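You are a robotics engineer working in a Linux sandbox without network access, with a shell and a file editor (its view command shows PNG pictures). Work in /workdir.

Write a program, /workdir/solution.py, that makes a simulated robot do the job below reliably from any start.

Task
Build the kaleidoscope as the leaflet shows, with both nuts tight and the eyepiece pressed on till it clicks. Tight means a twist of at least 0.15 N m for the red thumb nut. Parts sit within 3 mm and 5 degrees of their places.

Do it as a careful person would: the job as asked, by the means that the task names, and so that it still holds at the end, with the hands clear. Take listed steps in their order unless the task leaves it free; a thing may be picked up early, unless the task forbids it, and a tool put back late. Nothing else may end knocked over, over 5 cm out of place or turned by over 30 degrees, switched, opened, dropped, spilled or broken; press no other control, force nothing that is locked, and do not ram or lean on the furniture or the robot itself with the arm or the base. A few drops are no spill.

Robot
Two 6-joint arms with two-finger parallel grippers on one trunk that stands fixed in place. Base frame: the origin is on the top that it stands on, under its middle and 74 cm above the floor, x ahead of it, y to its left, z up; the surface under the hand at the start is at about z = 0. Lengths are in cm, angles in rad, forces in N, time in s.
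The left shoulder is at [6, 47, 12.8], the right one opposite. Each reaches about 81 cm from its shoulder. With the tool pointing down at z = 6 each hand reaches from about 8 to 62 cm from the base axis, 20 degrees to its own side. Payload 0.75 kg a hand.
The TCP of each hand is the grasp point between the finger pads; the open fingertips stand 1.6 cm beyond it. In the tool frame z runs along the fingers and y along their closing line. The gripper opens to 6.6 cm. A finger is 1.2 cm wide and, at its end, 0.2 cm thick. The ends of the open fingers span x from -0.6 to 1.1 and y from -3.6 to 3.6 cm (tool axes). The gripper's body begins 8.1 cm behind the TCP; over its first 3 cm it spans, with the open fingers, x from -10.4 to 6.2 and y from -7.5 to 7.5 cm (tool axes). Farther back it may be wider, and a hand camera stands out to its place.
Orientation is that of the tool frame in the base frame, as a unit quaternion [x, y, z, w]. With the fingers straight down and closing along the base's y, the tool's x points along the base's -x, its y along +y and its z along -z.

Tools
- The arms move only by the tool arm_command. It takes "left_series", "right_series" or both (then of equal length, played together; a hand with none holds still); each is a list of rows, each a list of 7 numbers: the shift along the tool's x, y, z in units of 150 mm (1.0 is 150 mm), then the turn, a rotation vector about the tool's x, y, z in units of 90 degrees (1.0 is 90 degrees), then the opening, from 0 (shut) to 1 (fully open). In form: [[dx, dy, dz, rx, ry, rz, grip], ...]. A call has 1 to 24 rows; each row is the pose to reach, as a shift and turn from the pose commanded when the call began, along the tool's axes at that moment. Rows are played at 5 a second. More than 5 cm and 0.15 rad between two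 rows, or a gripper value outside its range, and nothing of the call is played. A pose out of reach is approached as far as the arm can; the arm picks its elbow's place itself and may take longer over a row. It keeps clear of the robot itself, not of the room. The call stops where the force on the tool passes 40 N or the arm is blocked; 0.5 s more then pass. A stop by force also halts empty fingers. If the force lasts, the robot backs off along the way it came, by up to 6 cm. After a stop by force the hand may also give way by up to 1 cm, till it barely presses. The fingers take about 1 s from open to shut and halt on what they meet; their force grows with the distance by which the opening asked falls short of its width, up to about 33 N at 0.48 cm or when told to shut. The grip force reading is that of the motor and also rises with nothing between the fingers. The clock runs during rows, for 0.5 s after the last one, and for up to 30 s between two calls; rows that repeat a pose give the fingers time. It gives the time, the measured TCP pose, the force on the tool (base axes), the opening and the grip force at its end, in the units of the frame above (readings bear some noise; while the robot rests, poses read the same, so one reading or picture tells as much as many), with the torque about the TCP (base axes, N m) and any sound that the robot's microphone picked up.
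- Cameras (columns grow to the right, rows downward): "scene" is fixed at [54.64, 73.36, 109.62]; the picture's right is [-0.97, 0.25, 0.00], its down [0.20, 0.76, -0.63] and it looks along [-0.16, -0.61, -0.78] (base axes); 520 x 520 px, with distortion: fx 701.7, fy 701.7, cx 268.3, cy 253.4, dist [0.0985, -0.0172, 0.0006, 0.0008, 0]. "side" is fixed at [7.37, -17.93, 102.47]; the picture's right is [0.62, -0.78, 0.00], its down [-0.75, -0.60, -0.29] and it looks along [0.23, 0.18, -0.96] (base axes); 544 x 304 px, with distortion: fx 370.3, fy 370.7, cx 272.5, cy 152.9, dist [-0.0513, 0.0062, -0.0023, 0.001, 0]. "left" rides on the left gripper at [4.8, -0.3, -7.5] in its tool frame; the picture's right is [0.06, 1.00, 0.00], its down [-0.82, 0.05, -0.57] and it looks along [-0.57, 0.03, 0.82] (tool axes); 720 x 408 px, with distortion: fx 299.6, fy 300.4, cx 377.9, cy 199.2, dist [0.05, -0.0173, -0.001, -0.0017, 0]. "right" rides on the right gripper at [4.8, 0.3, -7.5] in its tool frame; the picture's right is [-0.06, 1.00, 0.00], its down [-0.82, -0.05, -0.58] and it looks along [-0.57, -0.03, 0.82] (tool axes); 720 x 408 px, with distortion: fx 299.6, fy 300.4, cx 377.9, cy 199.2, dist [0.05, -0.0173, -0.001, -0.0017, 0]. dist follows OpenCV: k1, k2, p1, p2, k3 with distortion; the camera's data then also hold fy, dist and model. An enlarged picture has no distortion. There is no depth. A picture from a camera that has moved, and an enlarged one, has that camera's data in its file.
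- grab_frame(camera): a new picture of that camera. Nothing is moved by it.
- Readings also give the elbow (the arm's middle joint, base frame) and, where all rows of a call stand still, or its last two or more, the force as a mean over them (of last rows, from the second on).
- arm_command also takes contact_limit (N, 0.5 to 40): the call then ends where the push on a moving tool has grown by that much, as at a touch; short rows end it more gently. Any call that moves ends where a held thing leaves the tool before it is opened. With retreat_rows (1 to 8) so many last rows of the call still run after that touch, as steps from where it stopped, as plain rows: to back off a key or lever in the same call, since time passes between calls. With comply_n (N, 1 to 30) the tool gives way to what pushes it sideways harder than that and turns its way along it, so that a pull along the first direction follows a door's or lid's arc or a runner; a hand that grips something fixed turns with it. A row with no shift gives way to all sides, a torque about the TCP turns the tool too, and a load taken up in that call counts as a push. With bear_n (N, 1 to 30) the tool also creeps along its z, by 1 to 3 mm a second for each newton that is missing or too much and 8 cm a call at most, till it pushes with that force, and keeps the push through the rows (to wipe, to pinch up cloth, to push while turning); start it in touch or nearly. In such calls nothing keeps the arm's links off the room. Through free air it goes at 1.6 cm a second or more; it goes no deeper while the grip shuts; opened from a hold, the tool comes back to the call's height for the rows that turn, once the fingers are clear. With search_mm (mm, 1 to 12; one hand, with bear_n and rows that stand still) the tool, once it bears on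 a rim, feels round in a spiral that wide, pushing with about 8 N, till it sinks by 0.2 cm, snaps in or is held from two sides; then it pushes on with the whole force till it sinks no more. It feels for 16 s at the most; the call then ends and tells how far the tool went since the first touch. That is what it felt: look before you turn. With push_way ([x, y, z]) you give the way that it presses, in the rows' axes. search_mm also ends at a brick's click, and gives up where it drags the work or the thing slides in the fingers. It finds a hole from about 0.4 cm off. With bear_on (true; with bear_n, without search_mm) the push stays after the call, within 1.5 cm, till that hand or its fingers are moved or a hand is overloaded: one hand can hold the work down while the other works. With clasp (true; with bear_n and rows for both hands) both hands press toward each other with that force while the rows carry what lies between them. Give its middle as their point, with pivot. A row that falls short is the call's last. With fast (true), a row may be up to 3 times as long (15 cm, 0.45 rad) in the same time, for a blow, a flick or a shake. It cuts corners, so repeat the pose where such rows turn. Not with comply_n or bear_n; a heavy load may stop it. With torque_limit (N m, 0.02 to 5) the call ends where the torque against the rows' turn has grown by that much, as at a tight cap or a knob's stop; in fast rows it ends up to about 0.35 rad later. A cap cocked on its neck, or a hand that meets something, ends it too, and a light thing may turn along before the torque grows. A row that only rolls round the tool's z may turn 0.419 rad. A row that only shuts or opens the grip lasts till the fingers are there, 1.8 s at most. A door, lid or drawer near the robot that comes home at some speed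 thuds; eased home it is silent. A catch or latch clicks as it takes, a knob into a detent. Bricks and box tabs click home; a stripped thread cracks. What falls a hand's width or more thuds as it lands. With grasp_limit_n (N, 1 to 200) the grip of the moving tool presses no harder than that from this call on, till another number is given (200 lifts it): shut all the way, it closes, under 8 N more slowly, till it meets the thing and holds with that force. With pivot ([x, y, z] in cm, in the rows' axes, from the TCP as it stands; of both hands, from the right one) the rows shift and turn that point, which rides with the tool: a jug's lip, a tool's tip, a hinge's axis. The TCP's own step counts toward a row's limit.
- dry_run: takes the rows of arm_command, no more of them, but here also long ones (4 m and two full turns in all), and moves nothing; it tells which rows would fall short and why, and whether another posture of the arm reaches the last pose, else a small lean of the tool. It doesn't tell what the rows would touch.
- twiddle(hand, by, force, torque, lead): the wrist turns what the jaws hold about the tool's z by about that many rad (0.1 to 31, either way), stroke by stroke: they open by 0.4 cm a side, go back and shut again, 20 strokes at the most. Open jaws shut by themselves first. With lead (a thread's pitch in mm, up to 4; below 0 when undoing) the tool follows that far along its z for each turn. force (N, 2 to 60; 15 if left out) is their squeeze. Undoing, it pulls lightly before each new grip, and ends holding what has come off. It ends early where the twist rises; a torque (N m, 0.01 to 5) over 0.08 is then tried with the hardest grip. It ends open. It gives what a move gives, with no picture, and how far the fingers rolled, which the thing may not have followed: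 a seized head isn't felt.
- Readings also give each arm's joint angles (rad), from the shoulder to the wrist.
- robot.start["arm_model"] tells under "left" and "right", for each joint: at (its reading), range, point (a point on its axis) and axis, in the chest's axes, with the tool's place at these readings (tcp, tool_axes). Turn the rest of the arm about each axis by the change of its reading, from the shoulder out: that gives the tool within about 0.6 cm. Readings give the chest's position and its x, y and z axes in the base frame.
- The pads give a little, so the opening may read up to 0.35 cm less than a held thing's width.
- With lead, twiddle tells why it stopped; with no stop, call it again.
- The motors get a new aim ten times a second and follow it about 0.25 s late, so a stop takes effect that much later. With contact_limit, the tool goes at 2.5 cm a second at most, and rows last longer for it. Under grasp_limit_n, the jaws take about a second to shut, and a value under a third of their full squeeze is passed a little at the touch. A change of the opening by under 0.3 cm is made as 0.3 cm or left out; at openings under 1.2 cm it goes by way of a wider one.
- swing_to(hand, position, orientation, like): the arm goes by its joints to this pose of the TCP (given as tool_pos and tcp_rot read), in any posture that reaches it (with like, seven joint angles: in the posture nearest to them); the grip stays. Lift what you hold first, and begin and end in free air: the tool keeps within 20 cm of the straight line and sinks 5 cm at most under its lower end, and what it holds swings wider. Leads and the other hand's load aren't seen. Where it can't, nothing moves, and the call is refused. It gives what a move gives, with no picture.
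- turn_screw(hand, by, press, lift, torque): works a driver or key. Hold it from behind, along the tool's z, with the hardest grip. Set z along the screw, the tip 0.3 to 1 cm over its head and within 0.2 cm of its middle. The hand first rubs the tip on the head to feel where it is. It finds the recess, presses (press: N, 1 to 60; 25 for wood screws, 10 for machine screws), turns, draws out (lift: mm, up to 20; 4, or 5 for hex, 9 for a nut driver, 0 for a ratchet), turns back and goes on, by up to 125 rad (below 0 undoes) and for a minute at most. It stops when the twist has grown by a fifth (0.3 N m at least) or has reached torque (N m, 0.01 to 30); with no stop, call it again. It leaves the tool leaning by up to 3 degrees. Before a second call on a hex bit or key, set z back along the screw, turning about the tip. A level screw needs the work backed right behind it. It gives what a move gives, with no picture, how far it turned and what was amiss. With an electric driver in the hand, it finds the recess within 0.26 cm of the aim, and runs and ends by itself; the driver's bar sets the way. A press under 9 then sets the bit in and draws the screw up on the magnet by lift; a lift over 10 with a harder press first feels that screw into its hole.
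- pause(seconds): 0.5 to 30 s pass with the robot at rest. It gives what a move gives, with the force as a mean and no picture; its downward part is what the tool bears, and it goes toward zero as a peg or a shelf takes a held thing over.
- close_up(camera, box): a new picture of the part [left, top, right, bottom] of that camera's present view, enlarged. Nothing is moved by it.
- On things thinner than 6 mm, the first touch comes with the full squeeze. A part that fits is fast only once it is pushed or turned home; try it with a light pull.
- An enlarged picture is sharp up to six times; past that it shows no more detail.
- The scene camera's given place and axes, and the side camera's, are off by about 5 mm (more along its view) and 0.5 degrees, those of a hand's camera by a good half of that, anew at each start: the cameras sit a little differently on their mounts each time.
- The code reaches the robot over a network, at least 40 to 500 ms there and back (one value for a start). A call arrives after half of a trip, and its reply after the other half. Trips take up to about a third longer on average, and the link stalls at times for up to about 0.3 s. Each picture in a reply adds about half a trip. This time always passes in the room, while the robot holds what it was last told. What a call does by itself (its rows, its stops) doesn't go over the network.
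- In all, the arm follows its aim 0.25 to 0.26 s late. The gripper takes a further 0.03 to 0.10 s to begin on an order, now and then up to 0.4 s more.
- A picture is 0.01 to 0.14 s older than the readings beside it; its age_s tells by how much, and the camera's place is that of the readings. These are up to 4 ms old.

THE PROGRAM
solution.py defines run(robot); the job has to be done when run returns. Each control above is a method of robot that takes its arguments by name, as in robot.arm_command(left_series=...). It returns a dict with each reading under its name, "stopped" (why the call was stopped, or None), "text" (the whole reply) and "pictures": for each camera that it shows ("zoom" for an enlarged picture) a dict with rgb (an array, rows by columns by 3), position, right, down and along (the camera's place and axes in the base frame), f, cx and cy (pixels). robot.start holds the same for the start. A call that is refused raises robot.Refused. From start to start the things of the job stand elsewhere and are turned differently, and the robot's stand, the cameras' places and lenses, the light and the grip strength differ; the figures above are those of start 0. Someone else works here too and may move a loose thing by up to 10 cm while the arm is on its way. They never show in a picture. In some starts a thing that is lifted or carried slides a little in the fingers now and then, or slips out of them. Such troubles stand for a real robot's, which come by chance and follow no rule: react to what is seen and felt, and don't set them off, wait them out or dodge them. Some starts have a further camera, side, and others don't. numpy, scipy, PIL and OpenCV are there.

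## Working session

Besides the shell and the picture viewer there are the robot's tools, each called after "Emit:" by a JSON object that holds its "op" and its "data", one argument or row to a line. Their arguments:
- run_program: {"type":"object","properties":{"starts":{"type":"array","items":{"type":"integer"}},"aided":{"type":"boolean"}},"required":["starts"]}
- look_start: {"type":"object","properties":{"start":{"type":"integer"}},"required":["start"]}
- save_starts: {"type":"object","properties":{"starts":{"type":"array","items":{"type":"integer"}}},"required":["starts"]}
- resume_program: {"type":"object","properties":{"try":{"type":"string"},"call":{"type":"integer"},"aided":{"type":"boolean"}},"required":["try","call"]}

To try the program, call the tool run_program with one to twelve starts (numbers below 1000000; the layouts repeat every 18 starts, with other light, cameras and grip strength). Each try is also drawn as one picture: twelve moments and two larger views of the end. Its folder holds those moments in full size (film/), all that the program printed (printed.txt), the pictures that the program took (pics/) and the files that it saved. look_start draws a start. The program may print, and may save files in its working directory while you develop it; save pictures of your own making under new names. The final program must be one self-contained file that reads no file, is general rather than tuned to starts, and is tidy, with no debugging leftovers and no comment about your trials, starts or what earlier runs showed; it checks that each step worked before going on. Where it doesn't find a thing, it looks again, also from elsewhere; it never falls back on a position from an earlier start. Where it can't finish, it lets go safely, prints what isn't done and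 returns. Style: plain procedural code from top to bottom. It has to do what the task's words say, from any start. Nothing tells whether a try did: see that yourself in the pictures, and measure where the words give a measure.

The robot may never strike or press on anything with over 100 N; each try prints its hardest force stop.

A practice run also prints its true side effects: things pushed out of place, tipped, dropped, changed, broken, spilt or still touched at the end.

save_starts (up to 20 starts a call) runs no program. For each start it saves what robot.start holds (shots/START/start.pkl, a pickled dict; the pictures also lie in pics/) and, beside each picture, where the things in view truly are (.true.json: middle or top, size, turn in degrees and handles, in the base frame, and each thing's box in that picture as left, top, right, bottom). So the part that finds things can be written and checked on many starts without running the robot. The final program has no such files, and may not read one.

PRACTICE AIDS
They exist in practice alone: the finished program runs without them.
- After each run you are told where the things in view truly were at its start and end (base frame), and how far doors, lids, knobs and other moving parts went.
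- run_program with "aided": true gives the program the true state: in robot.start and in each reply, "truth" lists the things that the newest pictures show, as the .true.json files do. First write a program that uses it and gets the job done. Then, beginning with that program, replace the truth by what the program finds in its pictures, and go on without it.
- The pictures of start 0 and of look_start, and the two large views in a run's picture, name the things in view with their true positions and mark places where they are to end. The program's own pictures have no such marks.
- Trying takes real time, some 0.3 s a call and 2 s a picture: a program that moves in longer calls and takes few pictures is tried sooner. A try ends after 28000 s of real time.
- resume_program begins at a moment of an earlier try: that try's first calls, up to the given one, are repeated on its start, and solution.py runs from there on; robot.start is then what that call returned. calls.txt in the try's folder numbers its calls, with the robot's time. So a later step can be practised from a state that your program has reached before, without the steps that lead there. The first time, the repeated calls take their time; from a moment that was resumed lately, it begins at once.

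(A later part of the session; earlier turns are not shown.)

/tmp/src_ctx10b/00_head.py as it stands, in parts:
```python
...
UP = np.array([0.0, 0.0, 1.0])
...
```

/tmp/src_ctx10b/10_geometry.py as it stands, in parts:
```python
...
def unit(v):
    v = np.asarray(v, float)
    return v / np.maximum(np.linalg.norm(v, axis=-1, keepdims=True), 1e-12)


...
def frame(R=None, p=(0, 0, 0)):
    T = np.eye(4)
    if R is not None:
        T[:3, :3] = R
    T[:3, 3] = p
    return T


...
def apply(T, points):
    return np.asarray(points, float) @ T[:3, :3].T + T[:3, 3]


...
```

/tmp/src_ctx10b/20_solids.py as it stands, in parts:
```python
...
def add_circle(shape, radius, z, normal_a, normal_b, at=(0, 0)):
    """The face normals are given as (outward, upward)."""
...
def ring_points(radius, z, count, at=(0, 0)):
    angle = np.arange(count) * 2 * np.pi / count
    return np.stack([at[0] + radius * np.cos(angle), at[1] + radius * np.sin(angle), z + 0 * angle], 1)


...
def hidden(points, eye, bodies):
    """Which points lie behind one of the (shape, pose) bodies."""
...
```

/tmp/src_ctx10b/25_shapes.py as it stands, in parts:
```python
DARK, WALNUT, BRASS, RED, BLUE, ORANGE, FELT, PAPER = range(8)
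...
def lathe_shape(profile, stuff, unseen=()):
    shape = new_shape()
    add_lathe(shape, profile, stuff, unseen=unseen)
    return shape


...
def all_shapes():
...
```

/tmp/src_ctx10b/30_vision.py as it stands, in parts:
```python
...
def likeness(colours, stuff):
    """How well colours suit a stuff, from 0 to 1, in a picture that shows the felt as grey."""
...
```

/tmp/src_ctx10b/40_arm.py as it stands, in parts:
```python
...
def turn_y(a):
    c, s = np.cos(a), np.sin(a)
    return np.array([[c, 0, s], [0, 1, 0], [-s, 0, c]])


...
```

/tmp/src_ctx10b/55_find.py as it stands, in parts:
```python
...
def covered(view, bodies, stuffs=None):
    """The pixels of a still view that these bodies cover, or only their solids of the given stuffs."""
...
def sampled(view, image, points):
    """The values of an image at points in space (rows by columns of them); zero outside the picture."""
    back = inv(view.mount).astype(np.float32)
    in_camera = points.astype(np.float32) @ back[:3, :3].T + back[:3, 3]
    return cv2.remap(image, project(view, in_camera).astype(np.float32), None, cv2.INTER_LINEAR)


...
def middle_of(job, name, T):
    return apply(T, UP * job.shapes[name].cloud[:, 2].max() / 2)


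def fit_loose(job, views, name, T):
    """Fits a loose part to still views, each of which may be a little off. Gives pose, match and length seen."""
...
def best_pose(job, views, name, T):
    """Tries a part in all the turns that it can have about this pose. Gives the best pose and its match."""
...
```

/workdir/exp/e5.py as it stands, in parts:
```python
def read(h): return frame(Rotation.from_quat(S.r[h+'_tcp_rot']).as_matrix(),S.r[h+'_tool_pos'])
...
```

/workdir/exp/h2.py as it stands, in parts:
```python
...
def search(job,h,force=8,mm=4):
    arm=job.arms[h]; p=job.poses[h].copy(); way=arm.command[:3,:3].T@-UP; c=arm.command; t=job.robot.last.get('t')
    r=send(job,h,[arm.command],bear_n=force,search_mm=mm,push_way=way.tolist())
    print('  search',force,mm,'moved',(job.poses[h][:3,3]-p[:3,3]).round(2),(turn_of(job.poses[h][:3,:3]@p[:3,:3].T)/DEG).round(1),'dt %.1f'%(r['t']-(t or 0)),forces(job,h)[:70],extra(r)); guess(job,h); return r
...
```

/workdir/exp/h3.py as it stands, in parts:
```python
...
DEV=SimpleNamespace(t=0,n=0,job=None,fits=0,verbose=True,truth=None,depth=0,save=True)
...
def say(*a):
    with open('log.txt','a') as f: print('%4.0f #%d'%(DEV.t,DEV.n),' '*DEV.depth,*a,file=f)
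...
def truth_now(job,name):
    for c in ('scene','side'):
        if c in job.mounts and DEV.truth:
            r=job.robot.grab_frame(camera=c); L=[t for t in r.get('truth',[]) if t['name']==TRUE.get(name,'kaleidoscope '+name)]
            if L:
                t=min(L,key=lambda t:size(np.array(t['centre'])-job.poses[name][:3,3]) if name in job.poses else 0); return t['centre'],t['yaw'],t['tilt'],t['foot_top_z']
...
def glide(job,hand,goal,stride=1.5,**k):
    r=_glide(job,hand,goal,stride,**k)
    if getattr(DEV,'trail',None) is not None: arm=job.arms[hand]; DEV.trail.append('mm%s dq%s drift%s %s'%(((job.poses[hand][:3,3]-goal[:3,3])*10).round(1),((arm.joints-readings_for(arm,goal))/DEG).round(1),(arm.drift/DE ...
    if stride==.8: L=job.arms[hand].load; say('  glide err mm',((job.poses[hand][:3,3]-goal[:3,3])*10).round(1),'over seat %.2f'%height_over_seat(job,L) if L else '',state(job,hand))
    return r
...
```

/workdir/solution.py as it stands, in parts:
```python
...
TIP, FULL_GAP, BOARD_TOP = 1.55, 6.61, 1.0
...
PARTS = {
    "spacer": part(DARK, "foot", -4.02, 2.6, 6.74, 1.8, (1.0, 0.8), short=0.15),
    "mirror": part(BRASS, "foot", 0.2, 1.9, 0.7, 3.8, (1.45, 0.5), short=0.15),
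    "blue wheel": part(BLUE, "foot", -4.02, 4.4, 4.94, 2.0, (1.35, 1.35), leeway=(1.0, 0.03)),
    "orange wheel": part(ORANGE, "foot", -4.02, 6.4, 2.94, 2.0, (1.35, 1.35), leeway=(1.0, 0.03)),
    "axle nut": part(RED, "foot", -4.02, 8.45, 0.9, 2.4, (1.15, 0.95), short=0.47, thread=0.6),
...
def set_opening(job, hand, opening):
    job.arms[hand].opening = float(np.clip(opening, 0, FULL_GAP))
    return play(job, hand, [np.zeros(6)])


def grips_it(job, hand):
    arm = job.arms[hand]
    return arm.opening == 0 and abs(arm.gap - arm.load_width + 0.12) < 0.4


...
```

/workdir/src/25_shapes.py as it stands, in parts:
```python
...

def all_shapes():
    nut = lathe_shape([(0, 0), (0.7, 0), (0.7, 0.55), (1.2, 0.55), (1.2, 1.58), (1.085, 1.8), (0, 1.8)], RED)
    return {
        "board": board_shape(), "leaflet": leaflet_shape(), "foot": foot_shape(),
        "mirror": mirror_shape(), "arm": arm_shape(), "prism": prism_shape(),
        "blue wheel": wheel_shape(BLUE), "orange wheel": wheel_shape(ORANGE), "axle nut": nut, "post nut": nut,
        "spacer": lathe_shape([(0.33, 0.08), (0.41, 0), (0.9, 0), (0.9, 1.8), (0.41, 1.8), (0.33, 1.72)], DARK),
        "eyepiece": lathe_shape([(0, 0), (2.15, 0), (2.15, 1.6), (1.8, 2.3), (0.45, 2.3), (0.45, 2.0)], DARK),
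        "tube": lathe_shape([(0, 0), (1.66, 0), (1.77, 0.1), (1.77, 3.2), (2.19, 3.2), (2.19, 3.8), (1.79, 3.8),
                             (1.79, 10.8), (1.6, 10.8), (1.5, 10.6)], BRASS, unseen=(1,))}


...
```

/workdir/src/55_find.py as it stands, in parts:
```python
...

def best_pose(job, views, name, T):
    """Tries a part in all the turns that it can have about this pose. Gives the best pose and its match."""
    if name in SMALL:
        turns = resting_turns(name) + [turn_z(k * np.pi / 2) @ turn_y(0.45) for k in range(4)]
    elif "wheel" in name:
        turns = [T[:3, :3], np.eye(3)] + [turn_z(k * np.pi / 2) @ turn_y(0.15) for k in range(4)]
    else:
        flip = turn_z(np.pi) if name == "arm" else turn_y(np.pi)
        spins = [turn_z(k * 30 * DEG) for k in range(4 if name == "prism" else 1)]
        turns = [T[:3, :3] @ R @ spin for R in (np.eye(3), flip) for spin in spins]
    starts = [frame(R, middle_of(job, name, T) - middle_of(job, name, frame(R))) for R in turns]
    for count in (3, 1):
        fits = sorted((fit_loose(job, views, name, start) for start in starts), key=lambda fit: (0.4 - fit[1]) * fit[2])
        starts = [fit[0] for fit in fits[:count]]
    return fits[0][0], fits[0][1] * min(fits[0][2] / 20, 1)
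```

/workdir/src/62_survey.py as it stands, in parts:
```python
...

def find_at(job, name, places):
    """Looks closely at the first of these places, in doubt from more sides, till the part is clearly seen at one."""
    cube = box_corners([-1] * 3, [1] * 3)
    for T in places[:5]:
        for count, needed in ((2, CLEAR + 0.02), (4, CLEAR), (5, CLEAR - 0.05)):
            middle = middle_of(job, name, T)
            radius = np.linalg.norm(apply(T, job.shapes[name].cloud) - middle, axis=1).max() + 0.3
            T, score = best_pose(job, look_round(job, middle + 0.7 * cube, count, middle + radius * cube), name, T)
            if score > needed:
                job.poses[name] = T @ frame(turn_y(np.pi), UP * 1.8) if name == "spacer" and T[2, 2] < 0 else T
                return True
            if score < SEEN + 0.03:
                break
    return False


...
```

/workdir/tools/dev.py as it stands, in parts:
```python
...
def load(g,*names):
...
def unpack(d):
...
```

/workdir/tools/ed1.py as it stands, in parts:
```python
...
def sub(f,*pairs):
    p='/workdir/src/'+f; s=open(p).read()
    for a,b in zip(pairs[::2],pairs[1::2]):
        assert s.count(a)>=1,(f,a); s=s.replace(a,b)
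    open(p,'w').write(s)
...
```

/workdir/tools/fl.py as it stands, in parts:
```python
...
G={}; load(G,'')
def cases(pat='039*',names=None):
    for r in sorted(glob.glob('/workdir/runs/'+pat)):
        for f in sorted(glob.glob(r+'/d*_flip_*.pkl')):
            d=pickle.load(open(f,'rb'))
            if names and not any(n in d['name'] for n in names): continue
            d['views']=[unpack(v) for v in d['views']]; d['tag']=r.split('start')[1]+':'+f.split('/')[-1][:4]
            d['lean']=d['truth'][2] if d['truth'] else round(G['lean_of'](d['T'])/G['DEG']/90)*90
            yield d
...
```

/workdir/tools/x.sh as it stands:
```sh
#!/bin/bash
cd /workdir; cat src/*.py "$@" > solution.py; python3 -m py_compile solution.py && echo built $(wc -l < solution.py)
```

View /workdir/view/m.png

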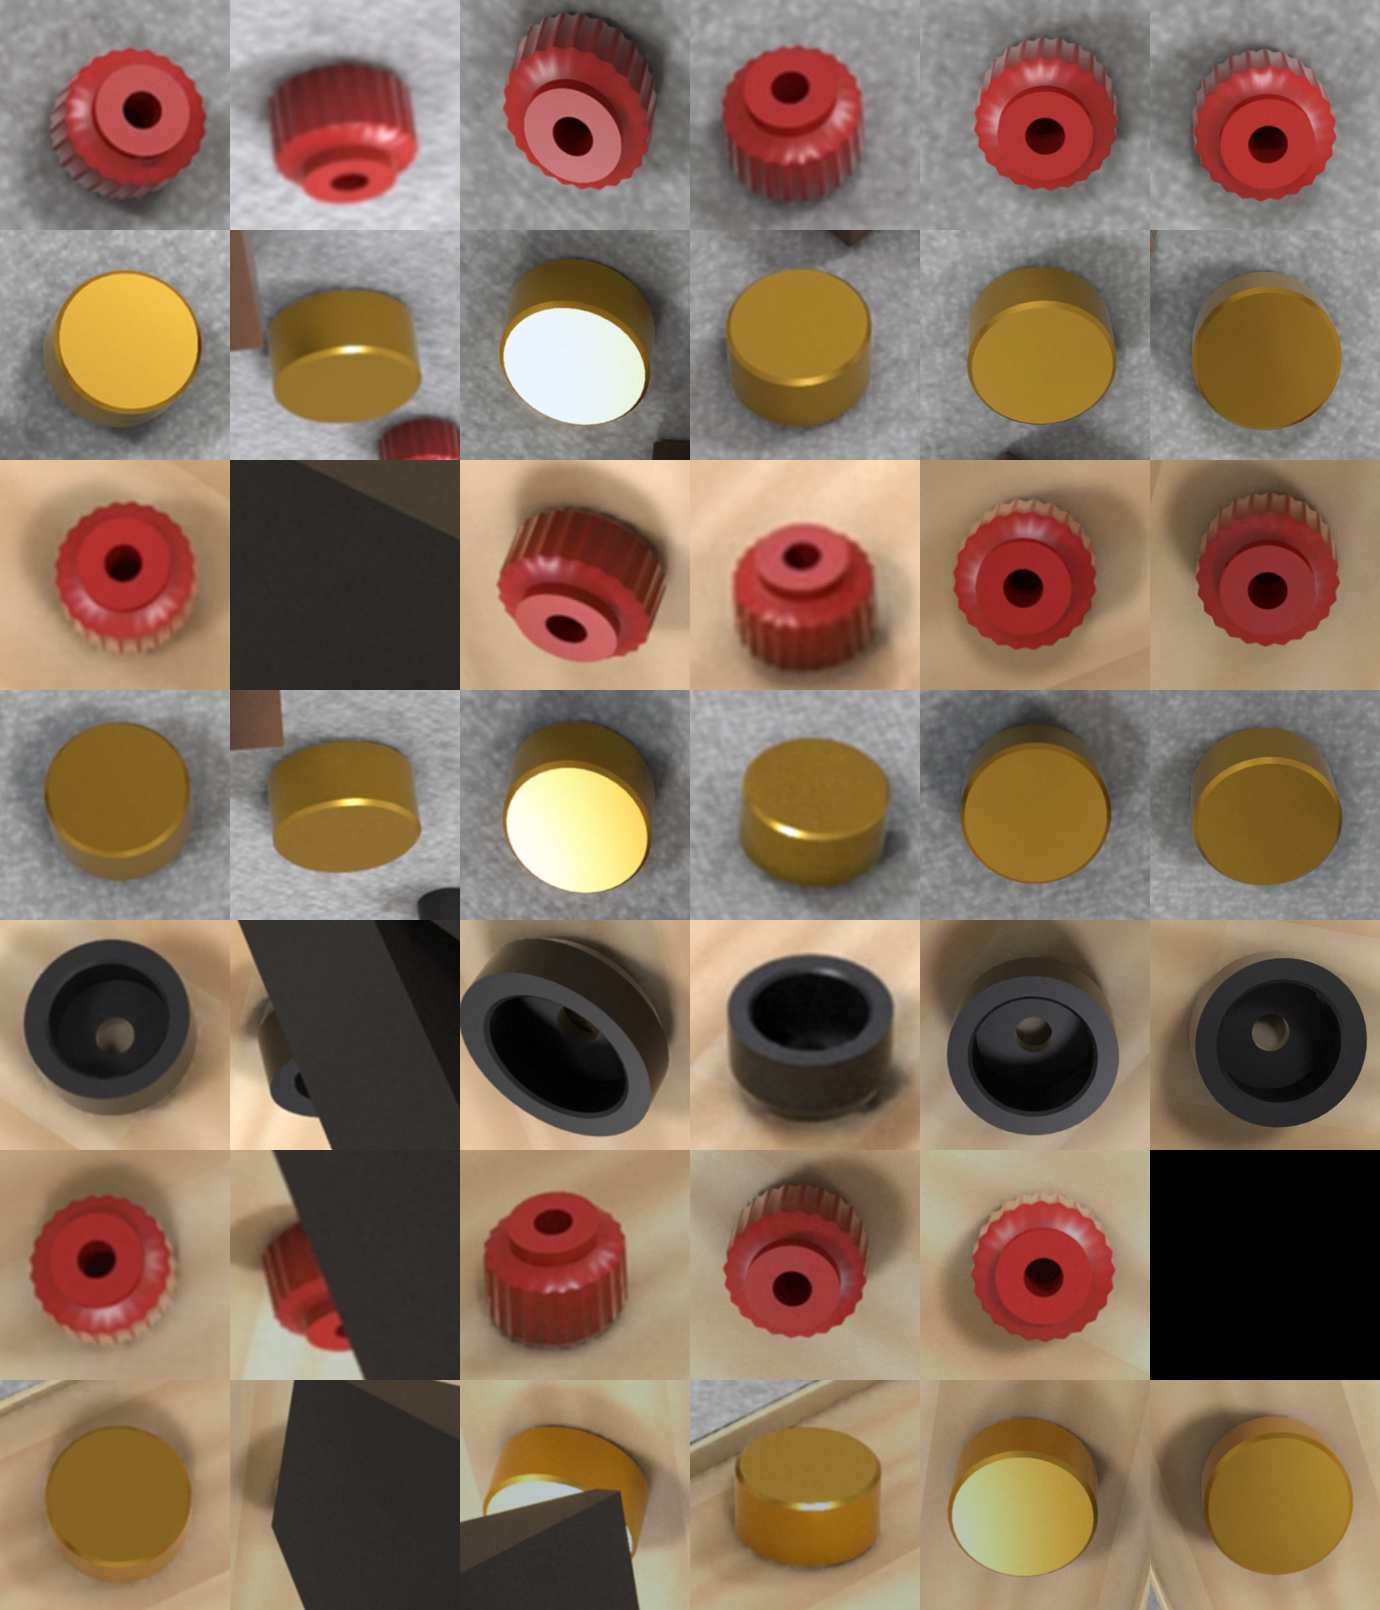

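View /workdir/runs/039_start913/film.png

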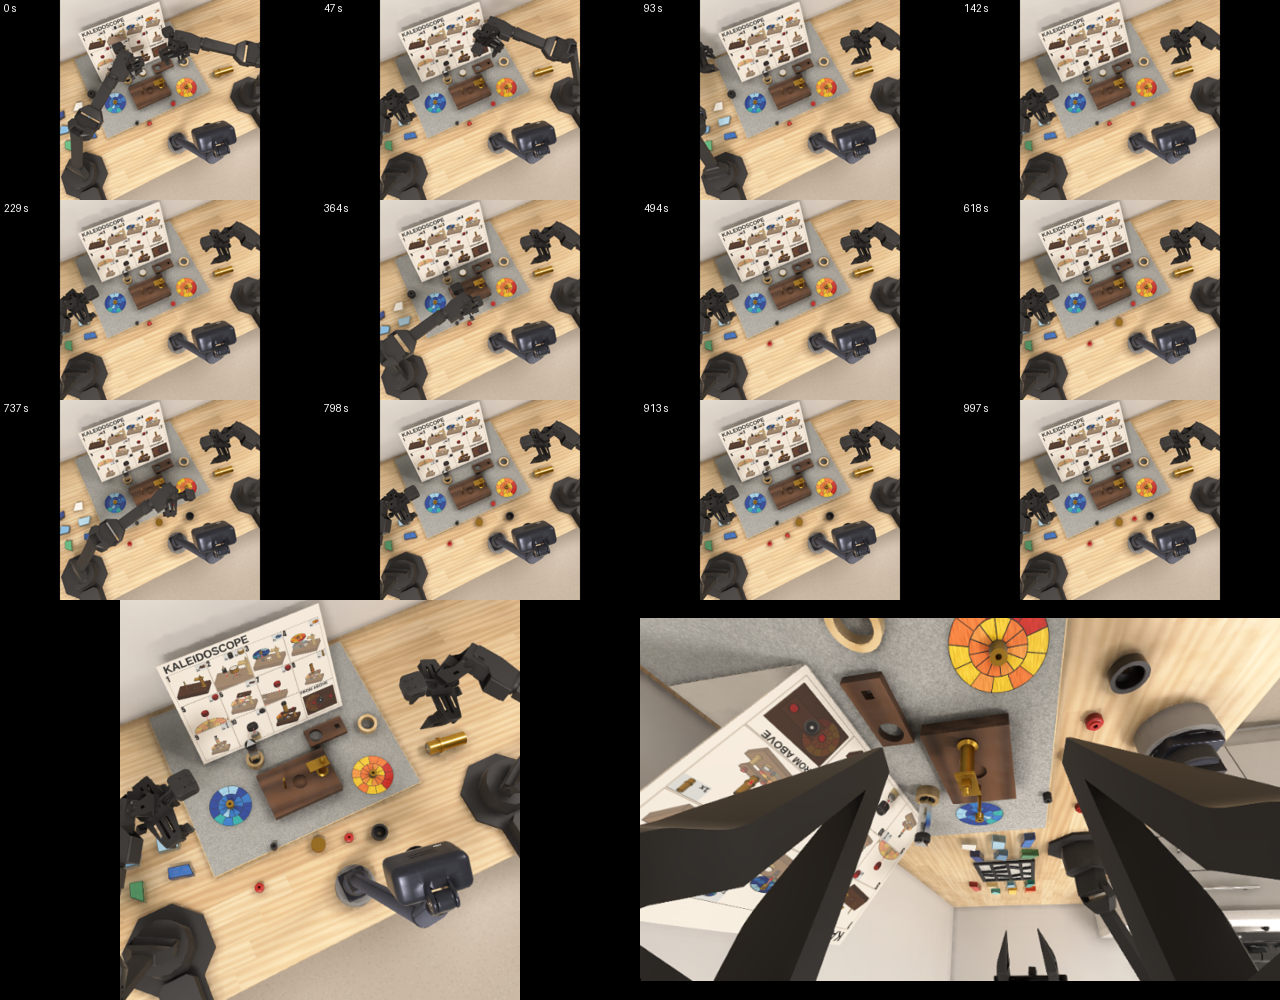

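```bash
cd /workdir && cat > tools/fl2.py <<'EOF'
from fl import *
from types import SimpleNamespace as NS
globals().update({k:v for k,v in G.items() if not k.startswith('__') and k not in ('crop','cases')})
shapes=all_shapes()
def nut(p):
    rc,hc,rs,hs,rh,R,ht,rt=p
    return lathe_shape([(rh,0.3),(rh,0),(rc,0),(rc,hc),(rs,hc+0.001),(R,hs),(R,ht),(rt,1.8),(0,1.8)],RED,unseen=(4,))
C=[d for d in cases(names=['nut']) if d['tag']!='43:d017']
C=[d for i,d in enumerate(C) if d['lean']!=180 or i%2==0]
print(len(C),[d['lean'] for d in C])
def score(p,show=False):
    s=nut(p); tot=[]
    for d in C:
        job=NS(shapes={**shapes,d['name']:s},poses=d['poses'])
        T,m,L=fit_loose(job,d['views'],d['name'],d['T']); tot.append(m)
    if show: print(np.round(tot,2))
    return np.mean(tot)
p=np.array([0.8,0.35,0.85,0.65,0.32,1.2,1.58,1.085]); best=score(p,True); print(best)
for step in (0.06,0.03):
    for k in (0,1,3,4,5,6,7):
        for sg in (1,-1):
            while True:
                q=p.copy(); q[k]+=sg*step; q[2]=q[0]+0.01; s=score(q)
                if s>best+1e-4: p,best=q,s
                else: break
        print(step,k,p,round(best,3),flush=True)
score(p,True)
EOF
time timeout 570 ./py tools/fl2.py
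```

```text
14 [90, 180, 90, 180, 90, 180, 90, 180, 90, 180, 0, 90, 180, 180]
[0.68 0.76 0.62 0.75 0.67 0.76 0.69 0.74 0.61 0.74 0.71 0.67 0.7  0.67]
0.6975555706345357
0.06 0 [0.8   0.35  0.85  0.65  0.32  1.2   1.58  1.085] 0.698
0.06 1 [0.8   0.29  0.81  0.65  0.32  1.2   1.58  1.085] 0.701
0.06 3 [0.8   0.29  0.81  0.53  0.32  1.2   1.58  1.085] 0.78
0.06 4 [0.8   0.29  0.81  0.53  0.32  1.2   1.58  1.085] 0.78
0.06 5 [0.8   0.29  0.81  0.53  0.32  1.2   1.58  1.085] 0.78
0.06 6 [0.8   0.29  0.81  0.53  0.32  1.2   1.64  1.085] 0.791
0.06 7 [0.8   0.29  0.81  0.53  0.32  1.2   1.64  1.085] 0.791
0.03 0 [0.8   0.29  0.81  0.53  0.32  1.2   1.64  1.085] 0.791
0.03 1 [0.8   0.29  0.81  0.53  0.32  1.2   1.64  1.085] 0.791
0.03 3 [0.8   0.29  0.81  0.53  0.32  1.2   1.64  1.085] 0.791
0.03 4 [0.8   0.29  0.81  0.53  0.32  1.2   1.64  1.085] 0.791
0.03 5 [0.8   0.29  0.81  0.53  0.32  1.2   1.64  1.085] 0.791
0.03 6 [0.8   0.29  0.81  0.53  0.32  1.2   1.64  1.085] 0.791
0.03 7 [0.8   0.29  0.81  0.53  0.32  1.2   1.64  1.055] 0.792
[0.78 0.84 0.76 0.84 0.78 0.81 0.8  0.8  0.75 0.8  0.76 0.75 0.83 0.8 ]
real	0m41.441s
user	0m41.107s
sys	0m0.323s
```

```bash
cd /workdir && cat >> tools/fl.py <<'EOF'
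def uprights(pats,names):
    for pat in pats:
      for r in sorted(glob.glob('/workdir/runs/'+pat)):
        last=None
        for l in open(r+'/log.txt'):
            if 'plan_move' in l or 'TURN' in l: break
            m=re.search(r'look_round d(\d+)',l)
            if m: last=int(m[1])
            m=re.search(r'best_pose ([a-z ]+) (\S+) \[(.*?)\] lean (\d+)',l)
            if m and float(m[2])>0.6 and any(n in m[1] for n in names):
                d=pickle.load(open(r+'/d%03d_round.pkl'%last,'rb')); d['views']=[unpack(v) for v in d['views']]
                d.update(name=m[1],tag=r.split('start')[1]+':u%d'%last,lean=round(int(m[4])/90)*90,middle=np.array(m[3].split(),float),T=None); yield d
EOF
cat > tools/fl3.py <<'EOF'
from fl import *
from types import SimpleNamespace as NS
globals().update({k:v for k,v in G.items() if not k.startswith('__') and k not in ('crop','cases')})
shapes=all_shapes(); which=sys.argv[1]
nut=lathe_shape([(0.32,0.3),(0.32,0),(0.8,0),(0.8,0.3),(1.2,0.55),(1.2,1.6),(1.08,1.8),(0,1.8)],RED)
mir=lathe_shape([(0,0),(1.8,0),(1.9,0.1),(1.9,1.78),(1.8,1.9),(0,1.9)],BRASS); add_circle(mir,1.65,1.9,[0,1],[0,1])
eye=lathe_shape([(1.55,1.0),(1.55,0),(2.15,0),(2.15,1.6),(1.8,2.3),(0.45,2.3),(0.45,2.0)],DARK)
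new={**shapes,'axle nut':nut,'post nut':nut,'mirror':mir,'eyepiece':eye}
def face(views,T,z,sign,radius,f):
    ring=apply(T,ring_points(radius,z,12))[None]; out=[]
    for v in views:
        c=unit(v.mount[:3,3]-ring[0].mean(0))@T[:3,2]*sign
        if c>0.35 and sampled(v,v.free,ring).min()>0.99: out.append(f(sampled(v,v.image,ring)).mean())
    return np.array(out)
R={}
for d in list(cases(names=[which]))+list(uprights(['036*','039*'],[which])):
    name=d['name']; row=[]
    for v in d['views']: v.free=1-cv2.dilate(covered(v,v.blockers),np.ones((9,9))).astype(np.float32)
    for S in (shapes,new):
        job=NS(shapes=S,poses={k:v for k,v in d['poses'].items() if k!=name})
        T=d['T']
        if d['tag']=='43:d017': T=frame(turn_y(np.pi),[16.2,2.4,1.8])
        if T is None:
            if d['lean']==0: T=frame(None,d['middle']-middle_of(job,name,np.eye(4)))
            else: T=best_pose(job,d['views'],name,frame(None,d['middle']-middle_of(job,name,np.eye(4))))[0]
        H=S[name].cloud[:,2].max(); fits=[]
        for T0 in (T,T@frame(turn_y(np.pi),UP*H)):
            f=fit_loose(job,d['views'],name,T0); fits.append(fit_loose(job,d['views'],name,f[0]))
        row+=[fits[0][1],(fits[1][1]-.4)*fits[1][2]/((fits[0][1]-.4)*fits[0][2])]
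    T=fits[0][0]
    if which=='mirror':
        f=lambda c:likeness(c,BRASS); ex=(face(d['views'],T,1.9,1,0.9,f).round(1),face(d['views'],T,0,-1,0.9,f).round(1))
    else: ex=''
    R.setdefault(d['lean'],[]).append(row)
    if ex: print(d['tag'],d['lean'],np.round(row,2),*ex)
for k,v in R.items(): v=np.array(v); print(which,k,len(v),'old match %.2f-%.2f ratio max %.2f | new match %.2f-%.2f ratio'%(v[:,0].min(),v[:,0].max(),v[:,1].max(),v[:,2].min(),v[:,2].max()),np.sort(v[:,3])[::-1][:6].round(2))
EOF
(./py tools/fl3.py nut > /tmp/a.txt 2>&1; ./py tools/fl3.py eyepiece >> /tmp/a.txt 2>&1) & ./py tools/fl3.py mirror; wait; cat /tmp/a.txt
```

```text
28:d022 90 [0.77 0.93 0.76 0.88] [] [1.]
28:d025 180 [0.83 1.01 0.81 0.84] [] [1. 1. 0. 1. 1. 1.]
28:d026 180 [0.83 1.02 0.82 0.81] [] [1. 1. 0. 1. 1. 1.]
28:d027 180 [0.83 0.88 0.81 0.62] [] [1. 1. 0. 1. 1. 1.]
3:d025 90 [0.77 0.99 0.76 0.93] [] [1. 1.]
3:d028 180 [0.81 1.07 0.79 0.87] [] [1.  1.  0.3 1.  1.  1. ]
3:d029 180 [0.82 1.06 0.8  0.86] [] [1.  1.  0.2 1.  1.  1. ]
3:d030 180 [0.82 1.08 0.81 0.86] [] [1.  1.  0.3 1.  1.  1. ]
43:d020 90 [0.8  1.08 0.8  1.02] [0.] []
43:d023 180 [0.83 1.   0.79 0.86] [] [1. 1. 1. 1. 1.]
43:d024 180 [0.83 1.01 0.8  0.86] [] [1. 1. 1. 1. 1.]
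43:d025 180 [0.84 1.01 0.8  0.85] [] [1. 1. 1. 1. 1.]
913:d022 90 [0.76 0.97 0.75 0.92] [] [1. 1.]
913:d025 180 [0.79 0.94 0.76 0.88] [] [1.  1.  0.7 1. ]
913:d026 180 [0.79 0.8  0.76 0.84] [] [1. 1. 0. 1.]
913:d027 180 [0.81 0.94 0.78 0.84] [] [1.  1.  0.5 1. ]
10463:u11 0 [0.78 0.72 0.78 0.83] [0. 0. 0. 0.] []
123456:u11 0 [0.82 0.69 0.83 0.81] [0. 0. 0. 0. 0. 0.] []
20336:u11 0 [0.76 0.65 0.76 0.8 ] [0. 0. 0. 0. 0. 0.] []
3001:u11 0 [0.81 0.67 0.81 0.83] [0. 0. 0. 0. 0. 0.] []
31415:u11 0 [0.77 0.77 0.77 0.92] [0. 0. 0. 0. 0.] []
4517:u11 0 [0.78 0.78 0.78 0.86] [0. 0. 0. 0.] []
45678:u11 0 [0.83 0.69 0.84 0.83] [0. 0. 0. 0. 0. 0.] []
5229:u11 0 [0.78 0.73 0.78 0.91] [0. 0. 0. 0. 0.] []
6850:u11 0 [0.83 0.65 0.83 0.8 ] [0. 0. 0. 0. 0. 0.] []
77777:u11 0 [0.76 0.71 0.76 0.89] [0. 0. 0. 0.] []
7783:u11 0 [0.81 0.7  0.81 0.79] [0. 0. 0. 0. 0. 0.] []
9122:u11 0 [0.77 0.76 0.77 0.86] [0. 0. 0. 0. 0. 0.] []
28:u11 0 [0.81 0.71 0.82 0.84] [0. 0. 0. 0. 0. 0.] []
3:u11 0 [0.8  0.69 0.81 0.8 ] [0. 0. 0. 0. 0.] []
43:u11 0 [0.79 0.73 0.79 0.83] [0. 0. 0. 0. 0. 0.] []
913:u11 0 [0.79 0.68 0.8  0.81] [0. 0. 0. 0. 0. 0.] []
mirror 90 4 old match 0.76-0.80 ratio max 1.08 | new match 0.75-0.80 ratio [1.02 0.93 0.92 0.88]
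mirror 180 12 old match 0.79-0.84 ratio max 1.08 | new match 0.76-0.82 ratio [0.88 0.87 0.86 0.86 0.86 0.86]
mirror 0 16 old match 0.76-0.83 ratio max 0.78 | new match 0.76-0.84 ratio [0.92 0.91 0.89 0.86 0.86 0.84]
nut 90 9 old match 0.65-0.73 ratio max 0.57 | new match 0.71-0.76 ratio [0.37 0.3  0.26 0.2  0.19 0.18]
nut 180 19 old match 0.61-0.65 ratio max 1.27 | new match 0.79-0.83 ratio [0.67 0.67 0.67 0.67 0.66 0.65]
nut 0 30 old match 0.71-0.82 ratio max 0.86 | new match 0.73-0.82 ratio [0.54 0.42 0.38 0.36 0.34 0.33]
eyepiece 90 4 old match 0.77-0.85 ratio max 0.33 | new match 0.77-0.83 ratio [ 0.28  0.24  0.1  -0.09]
eyepiece 180 12 old match 0.78-0.85 ratio max 0.73 | new match 0.72-0.79 ratio [0.62 0.61 0.59 0.57 0.56 0.56]
eyepiece 0 16 old match 0.70-0.80 ratio max 0.74 | new match 0.70-0.80 ratio [0.62 0.62 0.51 0.49 0.48 0.38]
```

```bash
cd /workdir && cp -r src /tmp/src_ctx11a && grep -ln "def find_at" src/*.py && grep -ln "def all_shapes" src/*.py && grep -ln "def best_pose" src/*.py && cat > /tmp/e.py <<'EOF'
import glob,os
from ed1 import sub
def where(s): return [os.path.basename(f) for f in sorted(glob.glob('/workdir/src/*.py')) if s in open(f).read()][0]
sub(where('def all_shapes'),
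'''    nut = lathe_shape([(0, 0), (0.7, 0), (0.7, 0.55), (1.2, 0.55), (1.2, 1.58), (1.085, 1.8), (0, 1.8)], RED)
''','''    collar = [(0.32, 0.3), (0.32, 0), (0.8, 0), (0.8, 0.3)]
    nut = lathe_shape(collar + [(1.2, 0.55), (1.2, 1.58), (1.085, 1.8), (0, 1.8)], RED)
''')
sub(where('def best_pose'),
'''def best_pose(job, views, name, T):''',
'''def wrong_way_round(job, views, name, T):
    """Settles what edges can't tell: the spacer's ends are alike, and the mirror's back differs by being brass."""
    if name != "mirror":
        return name == "spacer" and T[2, 2] < 0
    bodies, votes = [(job.shapes[n], job.poses[n]) for n in job.poses if n in job.shapes and n != name], 0
    for view, side in product(views, (1, -1)):
        face, eye = apply(T, ring_points(0.9, 0.95 + 0.95 * side, 12)), view.mount[:3, 3]
        if unit(eye - face[0]) @ T[:3, 2] * side > 0.35:
            shown = sampled(view, view.free, face[None])[0] * ~hidden(face, eye, bodies)
            votes += side * shown @ (likeness(sampled(view, view.image, face[None])[0], BRASS) - 0.45)
    return votes > 0


def best_pose(job, views, name, T):''',
'''    return fits[0][0], fits[0][1] * min(fits[0][2] / 20, 1)
''','''    T, share, length = fits[0]
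    if wrong_way_round(job, views, name, T):
        T = T @ frame(turn_y(np.pi), 2 * middle_of(job, name, np.eye(4)))
    return T, share * min(length / 20, 1)
''')
sub(where('def find_at'),
'''T @ frame(turn_y(np.pi), UP * 1.8) if name == "spacer" and T[2, 2] < 0 else T''','T')
EOF
cd tools && PYTHONPATH=/workdir/tools ../py /tmp/e.py; cd .. ; diff -r src /tmp/src_ctx11a | grep -c '^[<>]'; cat > tools/fl4.py <<'EOF'
from fl import *
from types import SimpleNamespace as NS
globals().update({k:v for k,v in G.items() if not k.startswith('__') and k not in ('crop','cases')})
S=all_shapes(); which=sys.argv[1]; out={}
for d in list(cases(names=[which]))+list(uprights(['036*'],[which])):
    name=d['name']
    for v in d['views']: v.free=1-cv2.dilate(covered(v,v.blockers),np.ones((9,9))).astype(np.float32)
    job=NS(shapes=S,poses={k:v for k,v in d['poses'].items() if k!=name}); T=d['T']
    if d['tag']=='43:d017': T=frame(turn_y(np.pi),[16.2,2.4,1.8])
    mid=d['middle'] if T is None else middle_of(job,name,T)
    F,sc=best_pose(job,d['views'],name,frame(None,mid-middle_of(job,name,np.eye(4))))
    want=T[:3,2] if T is not None else UP if d['lean']==0 else F[:3,2]
    out.setdefault(d['lean'],[]).append((np.degrees(np.arccos(np.clip(want@F[:3,2],-1,1))),sc))
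for k,v in out.items(): v=np.array(v); print(which,k,len(v),'worst axis error %.0f deg, score %.2f-%.2f'%(v[:,0].max(),v[:,1].min(),v[:,1].max()))
EOF
./py tools/fl4.py nut > /tmp/a.txt 2>&1 & ./py tools/fl4.py mirror; wait; cat /tmp/a.txt; for f in exp/e3[0-3].py; do echo "-- $f"; head -c 500 $f; done; grep -h "best_pose \(prism\|tube\|arm\|.* wheel\)" runs/03[1-6]*/log.txt | awk '{n=$4; if($5=="wheel")n="wheel"; l=int(($NF+45)/90)*90; c[n" "l]++} END{for(k in c)print k,c[k]}' | sort | tr '\n' ';'
```

```text
src/62_survey.py
src/25_shapes.py
src/55_find.py
23
mirror 90 4 worst axis error 2 deg, score 0.71-0.78
mirror 180 12 worst axis error 1 deg, score 0.70-0.83
mirror 0 12 worst axis error 24 deg, score 0.76-0.84
nut 90 8 worst axis error 1 deg, score 0.71-0.77
nut 180 19 worst axis error 1 deg, score 0.78-0.82
nut 0 23 worst axis error 28 deg, score 0.73-0.82
-- exp/e30.py

def run(robot):
    job=new_job(robot)
    clear_the_view(job,0)
    hand='left'; arm=job.arms[hand]
    A=frame(tool_turn(-.5),[30,22,25]); 
    follow(job,hand,joint_line(arm.joints,readings_for(arm,A)))
    B=shifted(A,[0,0,4.]); rng=np.random.default_rng(1)
    def rep(tag):
        q=readings_for(arm,A); e=pose_error(inv(A)@job.poses[hand]); print(tag,(e[3:]*10).round(1),(e[:3]/DEG).round(2),'joints',((arm.joints-q)/DEG).round(2))
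    for k in range(61):
        if k%6: glide(job,hand,B@sm-- exp/e31.py

def run(robot):
    job=new_job(robot)
    tr=robot.start['truth']; sp=[t for t in tr if 'spacer' in t['name']]
    foot=[t for t in tr if 'foot' in t['name']][0]['centre']; tube=[t for t in tr if 'tube' in t['name']]
    name={(36,-9):'spacer',(31,1):'tube',(36,-10):'nut'}.get((round(foot[0]),round(foot[1])),'nut'); say(name,foot)
    views=survey(job)
    for n in sorted(PARTS,key=FINDING_ORDER.index):
        if n in('arm',name) or name=='nut' and 'nut' in n: find_at(job,n,likely_places(job,-- exp/e32.py

P={'foot': [[-0.0017, 1.0, -0.0, 31.362], [-1.0, -0.0017, -0.0, 1.1878], [-0.0, 0.0, 1.0, 1.0], [0.0, 0.0, 0.0, 1.0]], 'board': [[1.0, 0.0034, 0.0, 42.8676], [-0.0034, 1.0, 0.0, 1.0341], [0.0, 0.0, 1.0, 0.0], [0.0, 0.0, 0.0, 1.0]], 'leaflet': [[1.0, 0.0034, 0.0, 42.8676], [-0.0034, 1.0, 0.0, 1.0341], [0.0, 0.0, 1.0, 0.0], [0.0, 0.0, 0.0, 1.0]], 'orange wheel': [[1.0, 0.0001, 0.0033, 23.637], [-0.0001, 1.0, 0.0042, -26.7232], [-0.0033, -0.0042, 1.0, 1.1043], [0.0, 0.0, 0.0, 1.0]], 'blue wheel': -- exp/e33.py

P={'foot': [[-0.0017, 1.0, -0.0, 31.362], [-1.0, -0.0017, -0.0, 1.1878], [-0.0, 0.0, 1.0, 1.0], [0.0, 0.0, 0.0, 1.0]], 'board': [[1.0, 0.0034, 0.0, 42.8676], [-0.0034, 1.0, 0.0, 1.0341], [0.0, 0.0, 1.0, 0.0], [0.0, 0.0, 0.0, 1.0]], 'leaflet': [[1.0, 0.0034, 0.0, 42.8676], [-0.0034, 1.0, 0.0, 1.0341], [0.0, 0.0, 1.0, 0.0], [0.0, 0.0, 0.0, 1.0]], 'orange wheel': [[1.0, 0.0001, 0.0033, 23.637], [-0.0001, 1.0, 0.0042, -26.7232], [-0.0033, -0.0042, 1.0, 1.1043], [0.0, 0.0, 0.0, 1.0]], 'blue wheel': arm 0 39;prism 0 37;prism 180 2;prism 90 8;tube 0 24;tube 90 13;wheel 0 78;
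```

```bash
cd /workdir && sed -n '/^def play/,/^def straight/p;/^def set_opening/,/^def roll/p' solution.py | head -70; cat > exp/e42.py <<'EOF'

DEV.dropped=set(); DEV.carry=0
_follow2=follow
def follow(job,hand,path,push=(0,0,0)):
    arm=job.arms[hand]
    if not hasattr(DEV,'rng'):
        DEV.rng=np.random.default_rng(int(job.robot.start['pictures']['scene']['rgb'].sum())%100003); DEV.victims=set(DEV.rng.choice(list(PARTS),4,replace=False)); say('VICTIMS',DEV.victims)
    if DEV.carry and arm.load in DEV.victims and arm.load not in DEV.dropped and len(path)>3:
        DEV.dropped.add(arm.load); k=int(DEV.rng.integers(1,len(path))); _follow2(job,hand,path[:k],push)
        say('DROP',arm.load,'%d/%d'%(k,len(path)),job.poses[arm.load][:3,3]); o=arm.opening
        set_opening(job,hand,min(arm.load_width+0.7,FULL_GAP)); glide(job,hand,job.poses[hand]@frame(None,[0,0,-2.5])); r=set_opening(job,hand,o)
        say('DROPPED',arm.load,'truth',truth_now(job,arm.load),'grips',grips_it(job,hand))
        return {**DEV.last,'stopped':'dropped'}
    return _follow2(job,hand,path,push)
_travel2=travel
def travel(job,*a,**k):
    DEV.carry=1
    try: return _travel2(job,*a,**k)
    finally: DEV.carry=0
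EOF
tools/x.sh exp/h3.py exp/e42.py
```

```text
def play(job, hand, steps, **options):
    """Plays steps (turn and shift) from the commanded pose, and keeps track of the pose commanded afterwards."""
    arm = job.arms[hand]
    rows = [[*(step[3:] / 15).tolist(), *(step[:3] / (np.pi / 2)).tolist(), arm.opening / FULL_GAP] for step in steps]
    reply = take_readings(job, job.robot.arm_command(**{hand + "_series": rows}, **options))
    arm.command = arm.command @ small_pose(steps[-1])
    if "out of reach" in reply["text"] or apart(arm.command, read_pose(reply, hand)) > 6:
        reply["stopped"] = reply["stopped"] or "fell short"
    if reply["stopped"] or "bear_n" in options:
        measured = "is now the measured one" in reply["text"]
        arm.command = links_at(arm, arm.joints - (0 if measured else sag_and_play(arm, arm.joints)[0]))[3]
        arm.command_known, arm.drift = False, np.zeros(6)
    return reply


def follow(job, hand, path, push=(0, 0, 0)):
    """Takes the joints along a path of readings. Each command leads its joint by the sag, the play and the push (N)."""
    arm = job.arms[hand]
    commands, before = [arm.command], arm.joints
    for q in path:
        sag, slack = sag_and_play(arm, q)
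        yielding = SOFTNESS * (joint_slopes(arm, q)[3:].T @ (links_at(arm, q)[3][:3, :3].T @ push)) / 100
        lead = slack * np.clip((q + yielding - before) / (0.12 * DEG), -1, 1) + yielding - sag - arm.drift
        for aim in ([before, q] if len(commands) == 1 and len(path) > 1 else [q]):
            goal, last = links_at(arm, aim + lead)[3], commands[-1]
            step = pose_error(inv(last) @ goal)
            count = int(max(size(step[3:]) / 4.8, size(step[:3]) / 0.145)) + 1
            commands += [blend(last, goal, (k + 1) / count) for k in range(count)]
        before = q
    commands.append(commands[-1])
    for first in range(1, len(commands), 20):
        reply = play(job, hand, [pose_error(inv(arm.command) @ T) for T in commands[first:first + 20]])
        if reply["stopped"]:
            break
    return reply


def straight(arm, A, B, stride):
def set_opening(job, hand, opening):
    job.arms[hand].opening = float(np.clip(opening, 0, FULL_GAP))
    return play(job, hand, [np.zeros(6)])


def grips_it(job, hand):
    arm = job.arms[hand]
    return arm.opening == 0 and abs(arm.gap - arm.load_width + 0.12) < 0.4


def roll(job, hand, angle, stride=0.41, x=0.0, **options):
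built 2168
```

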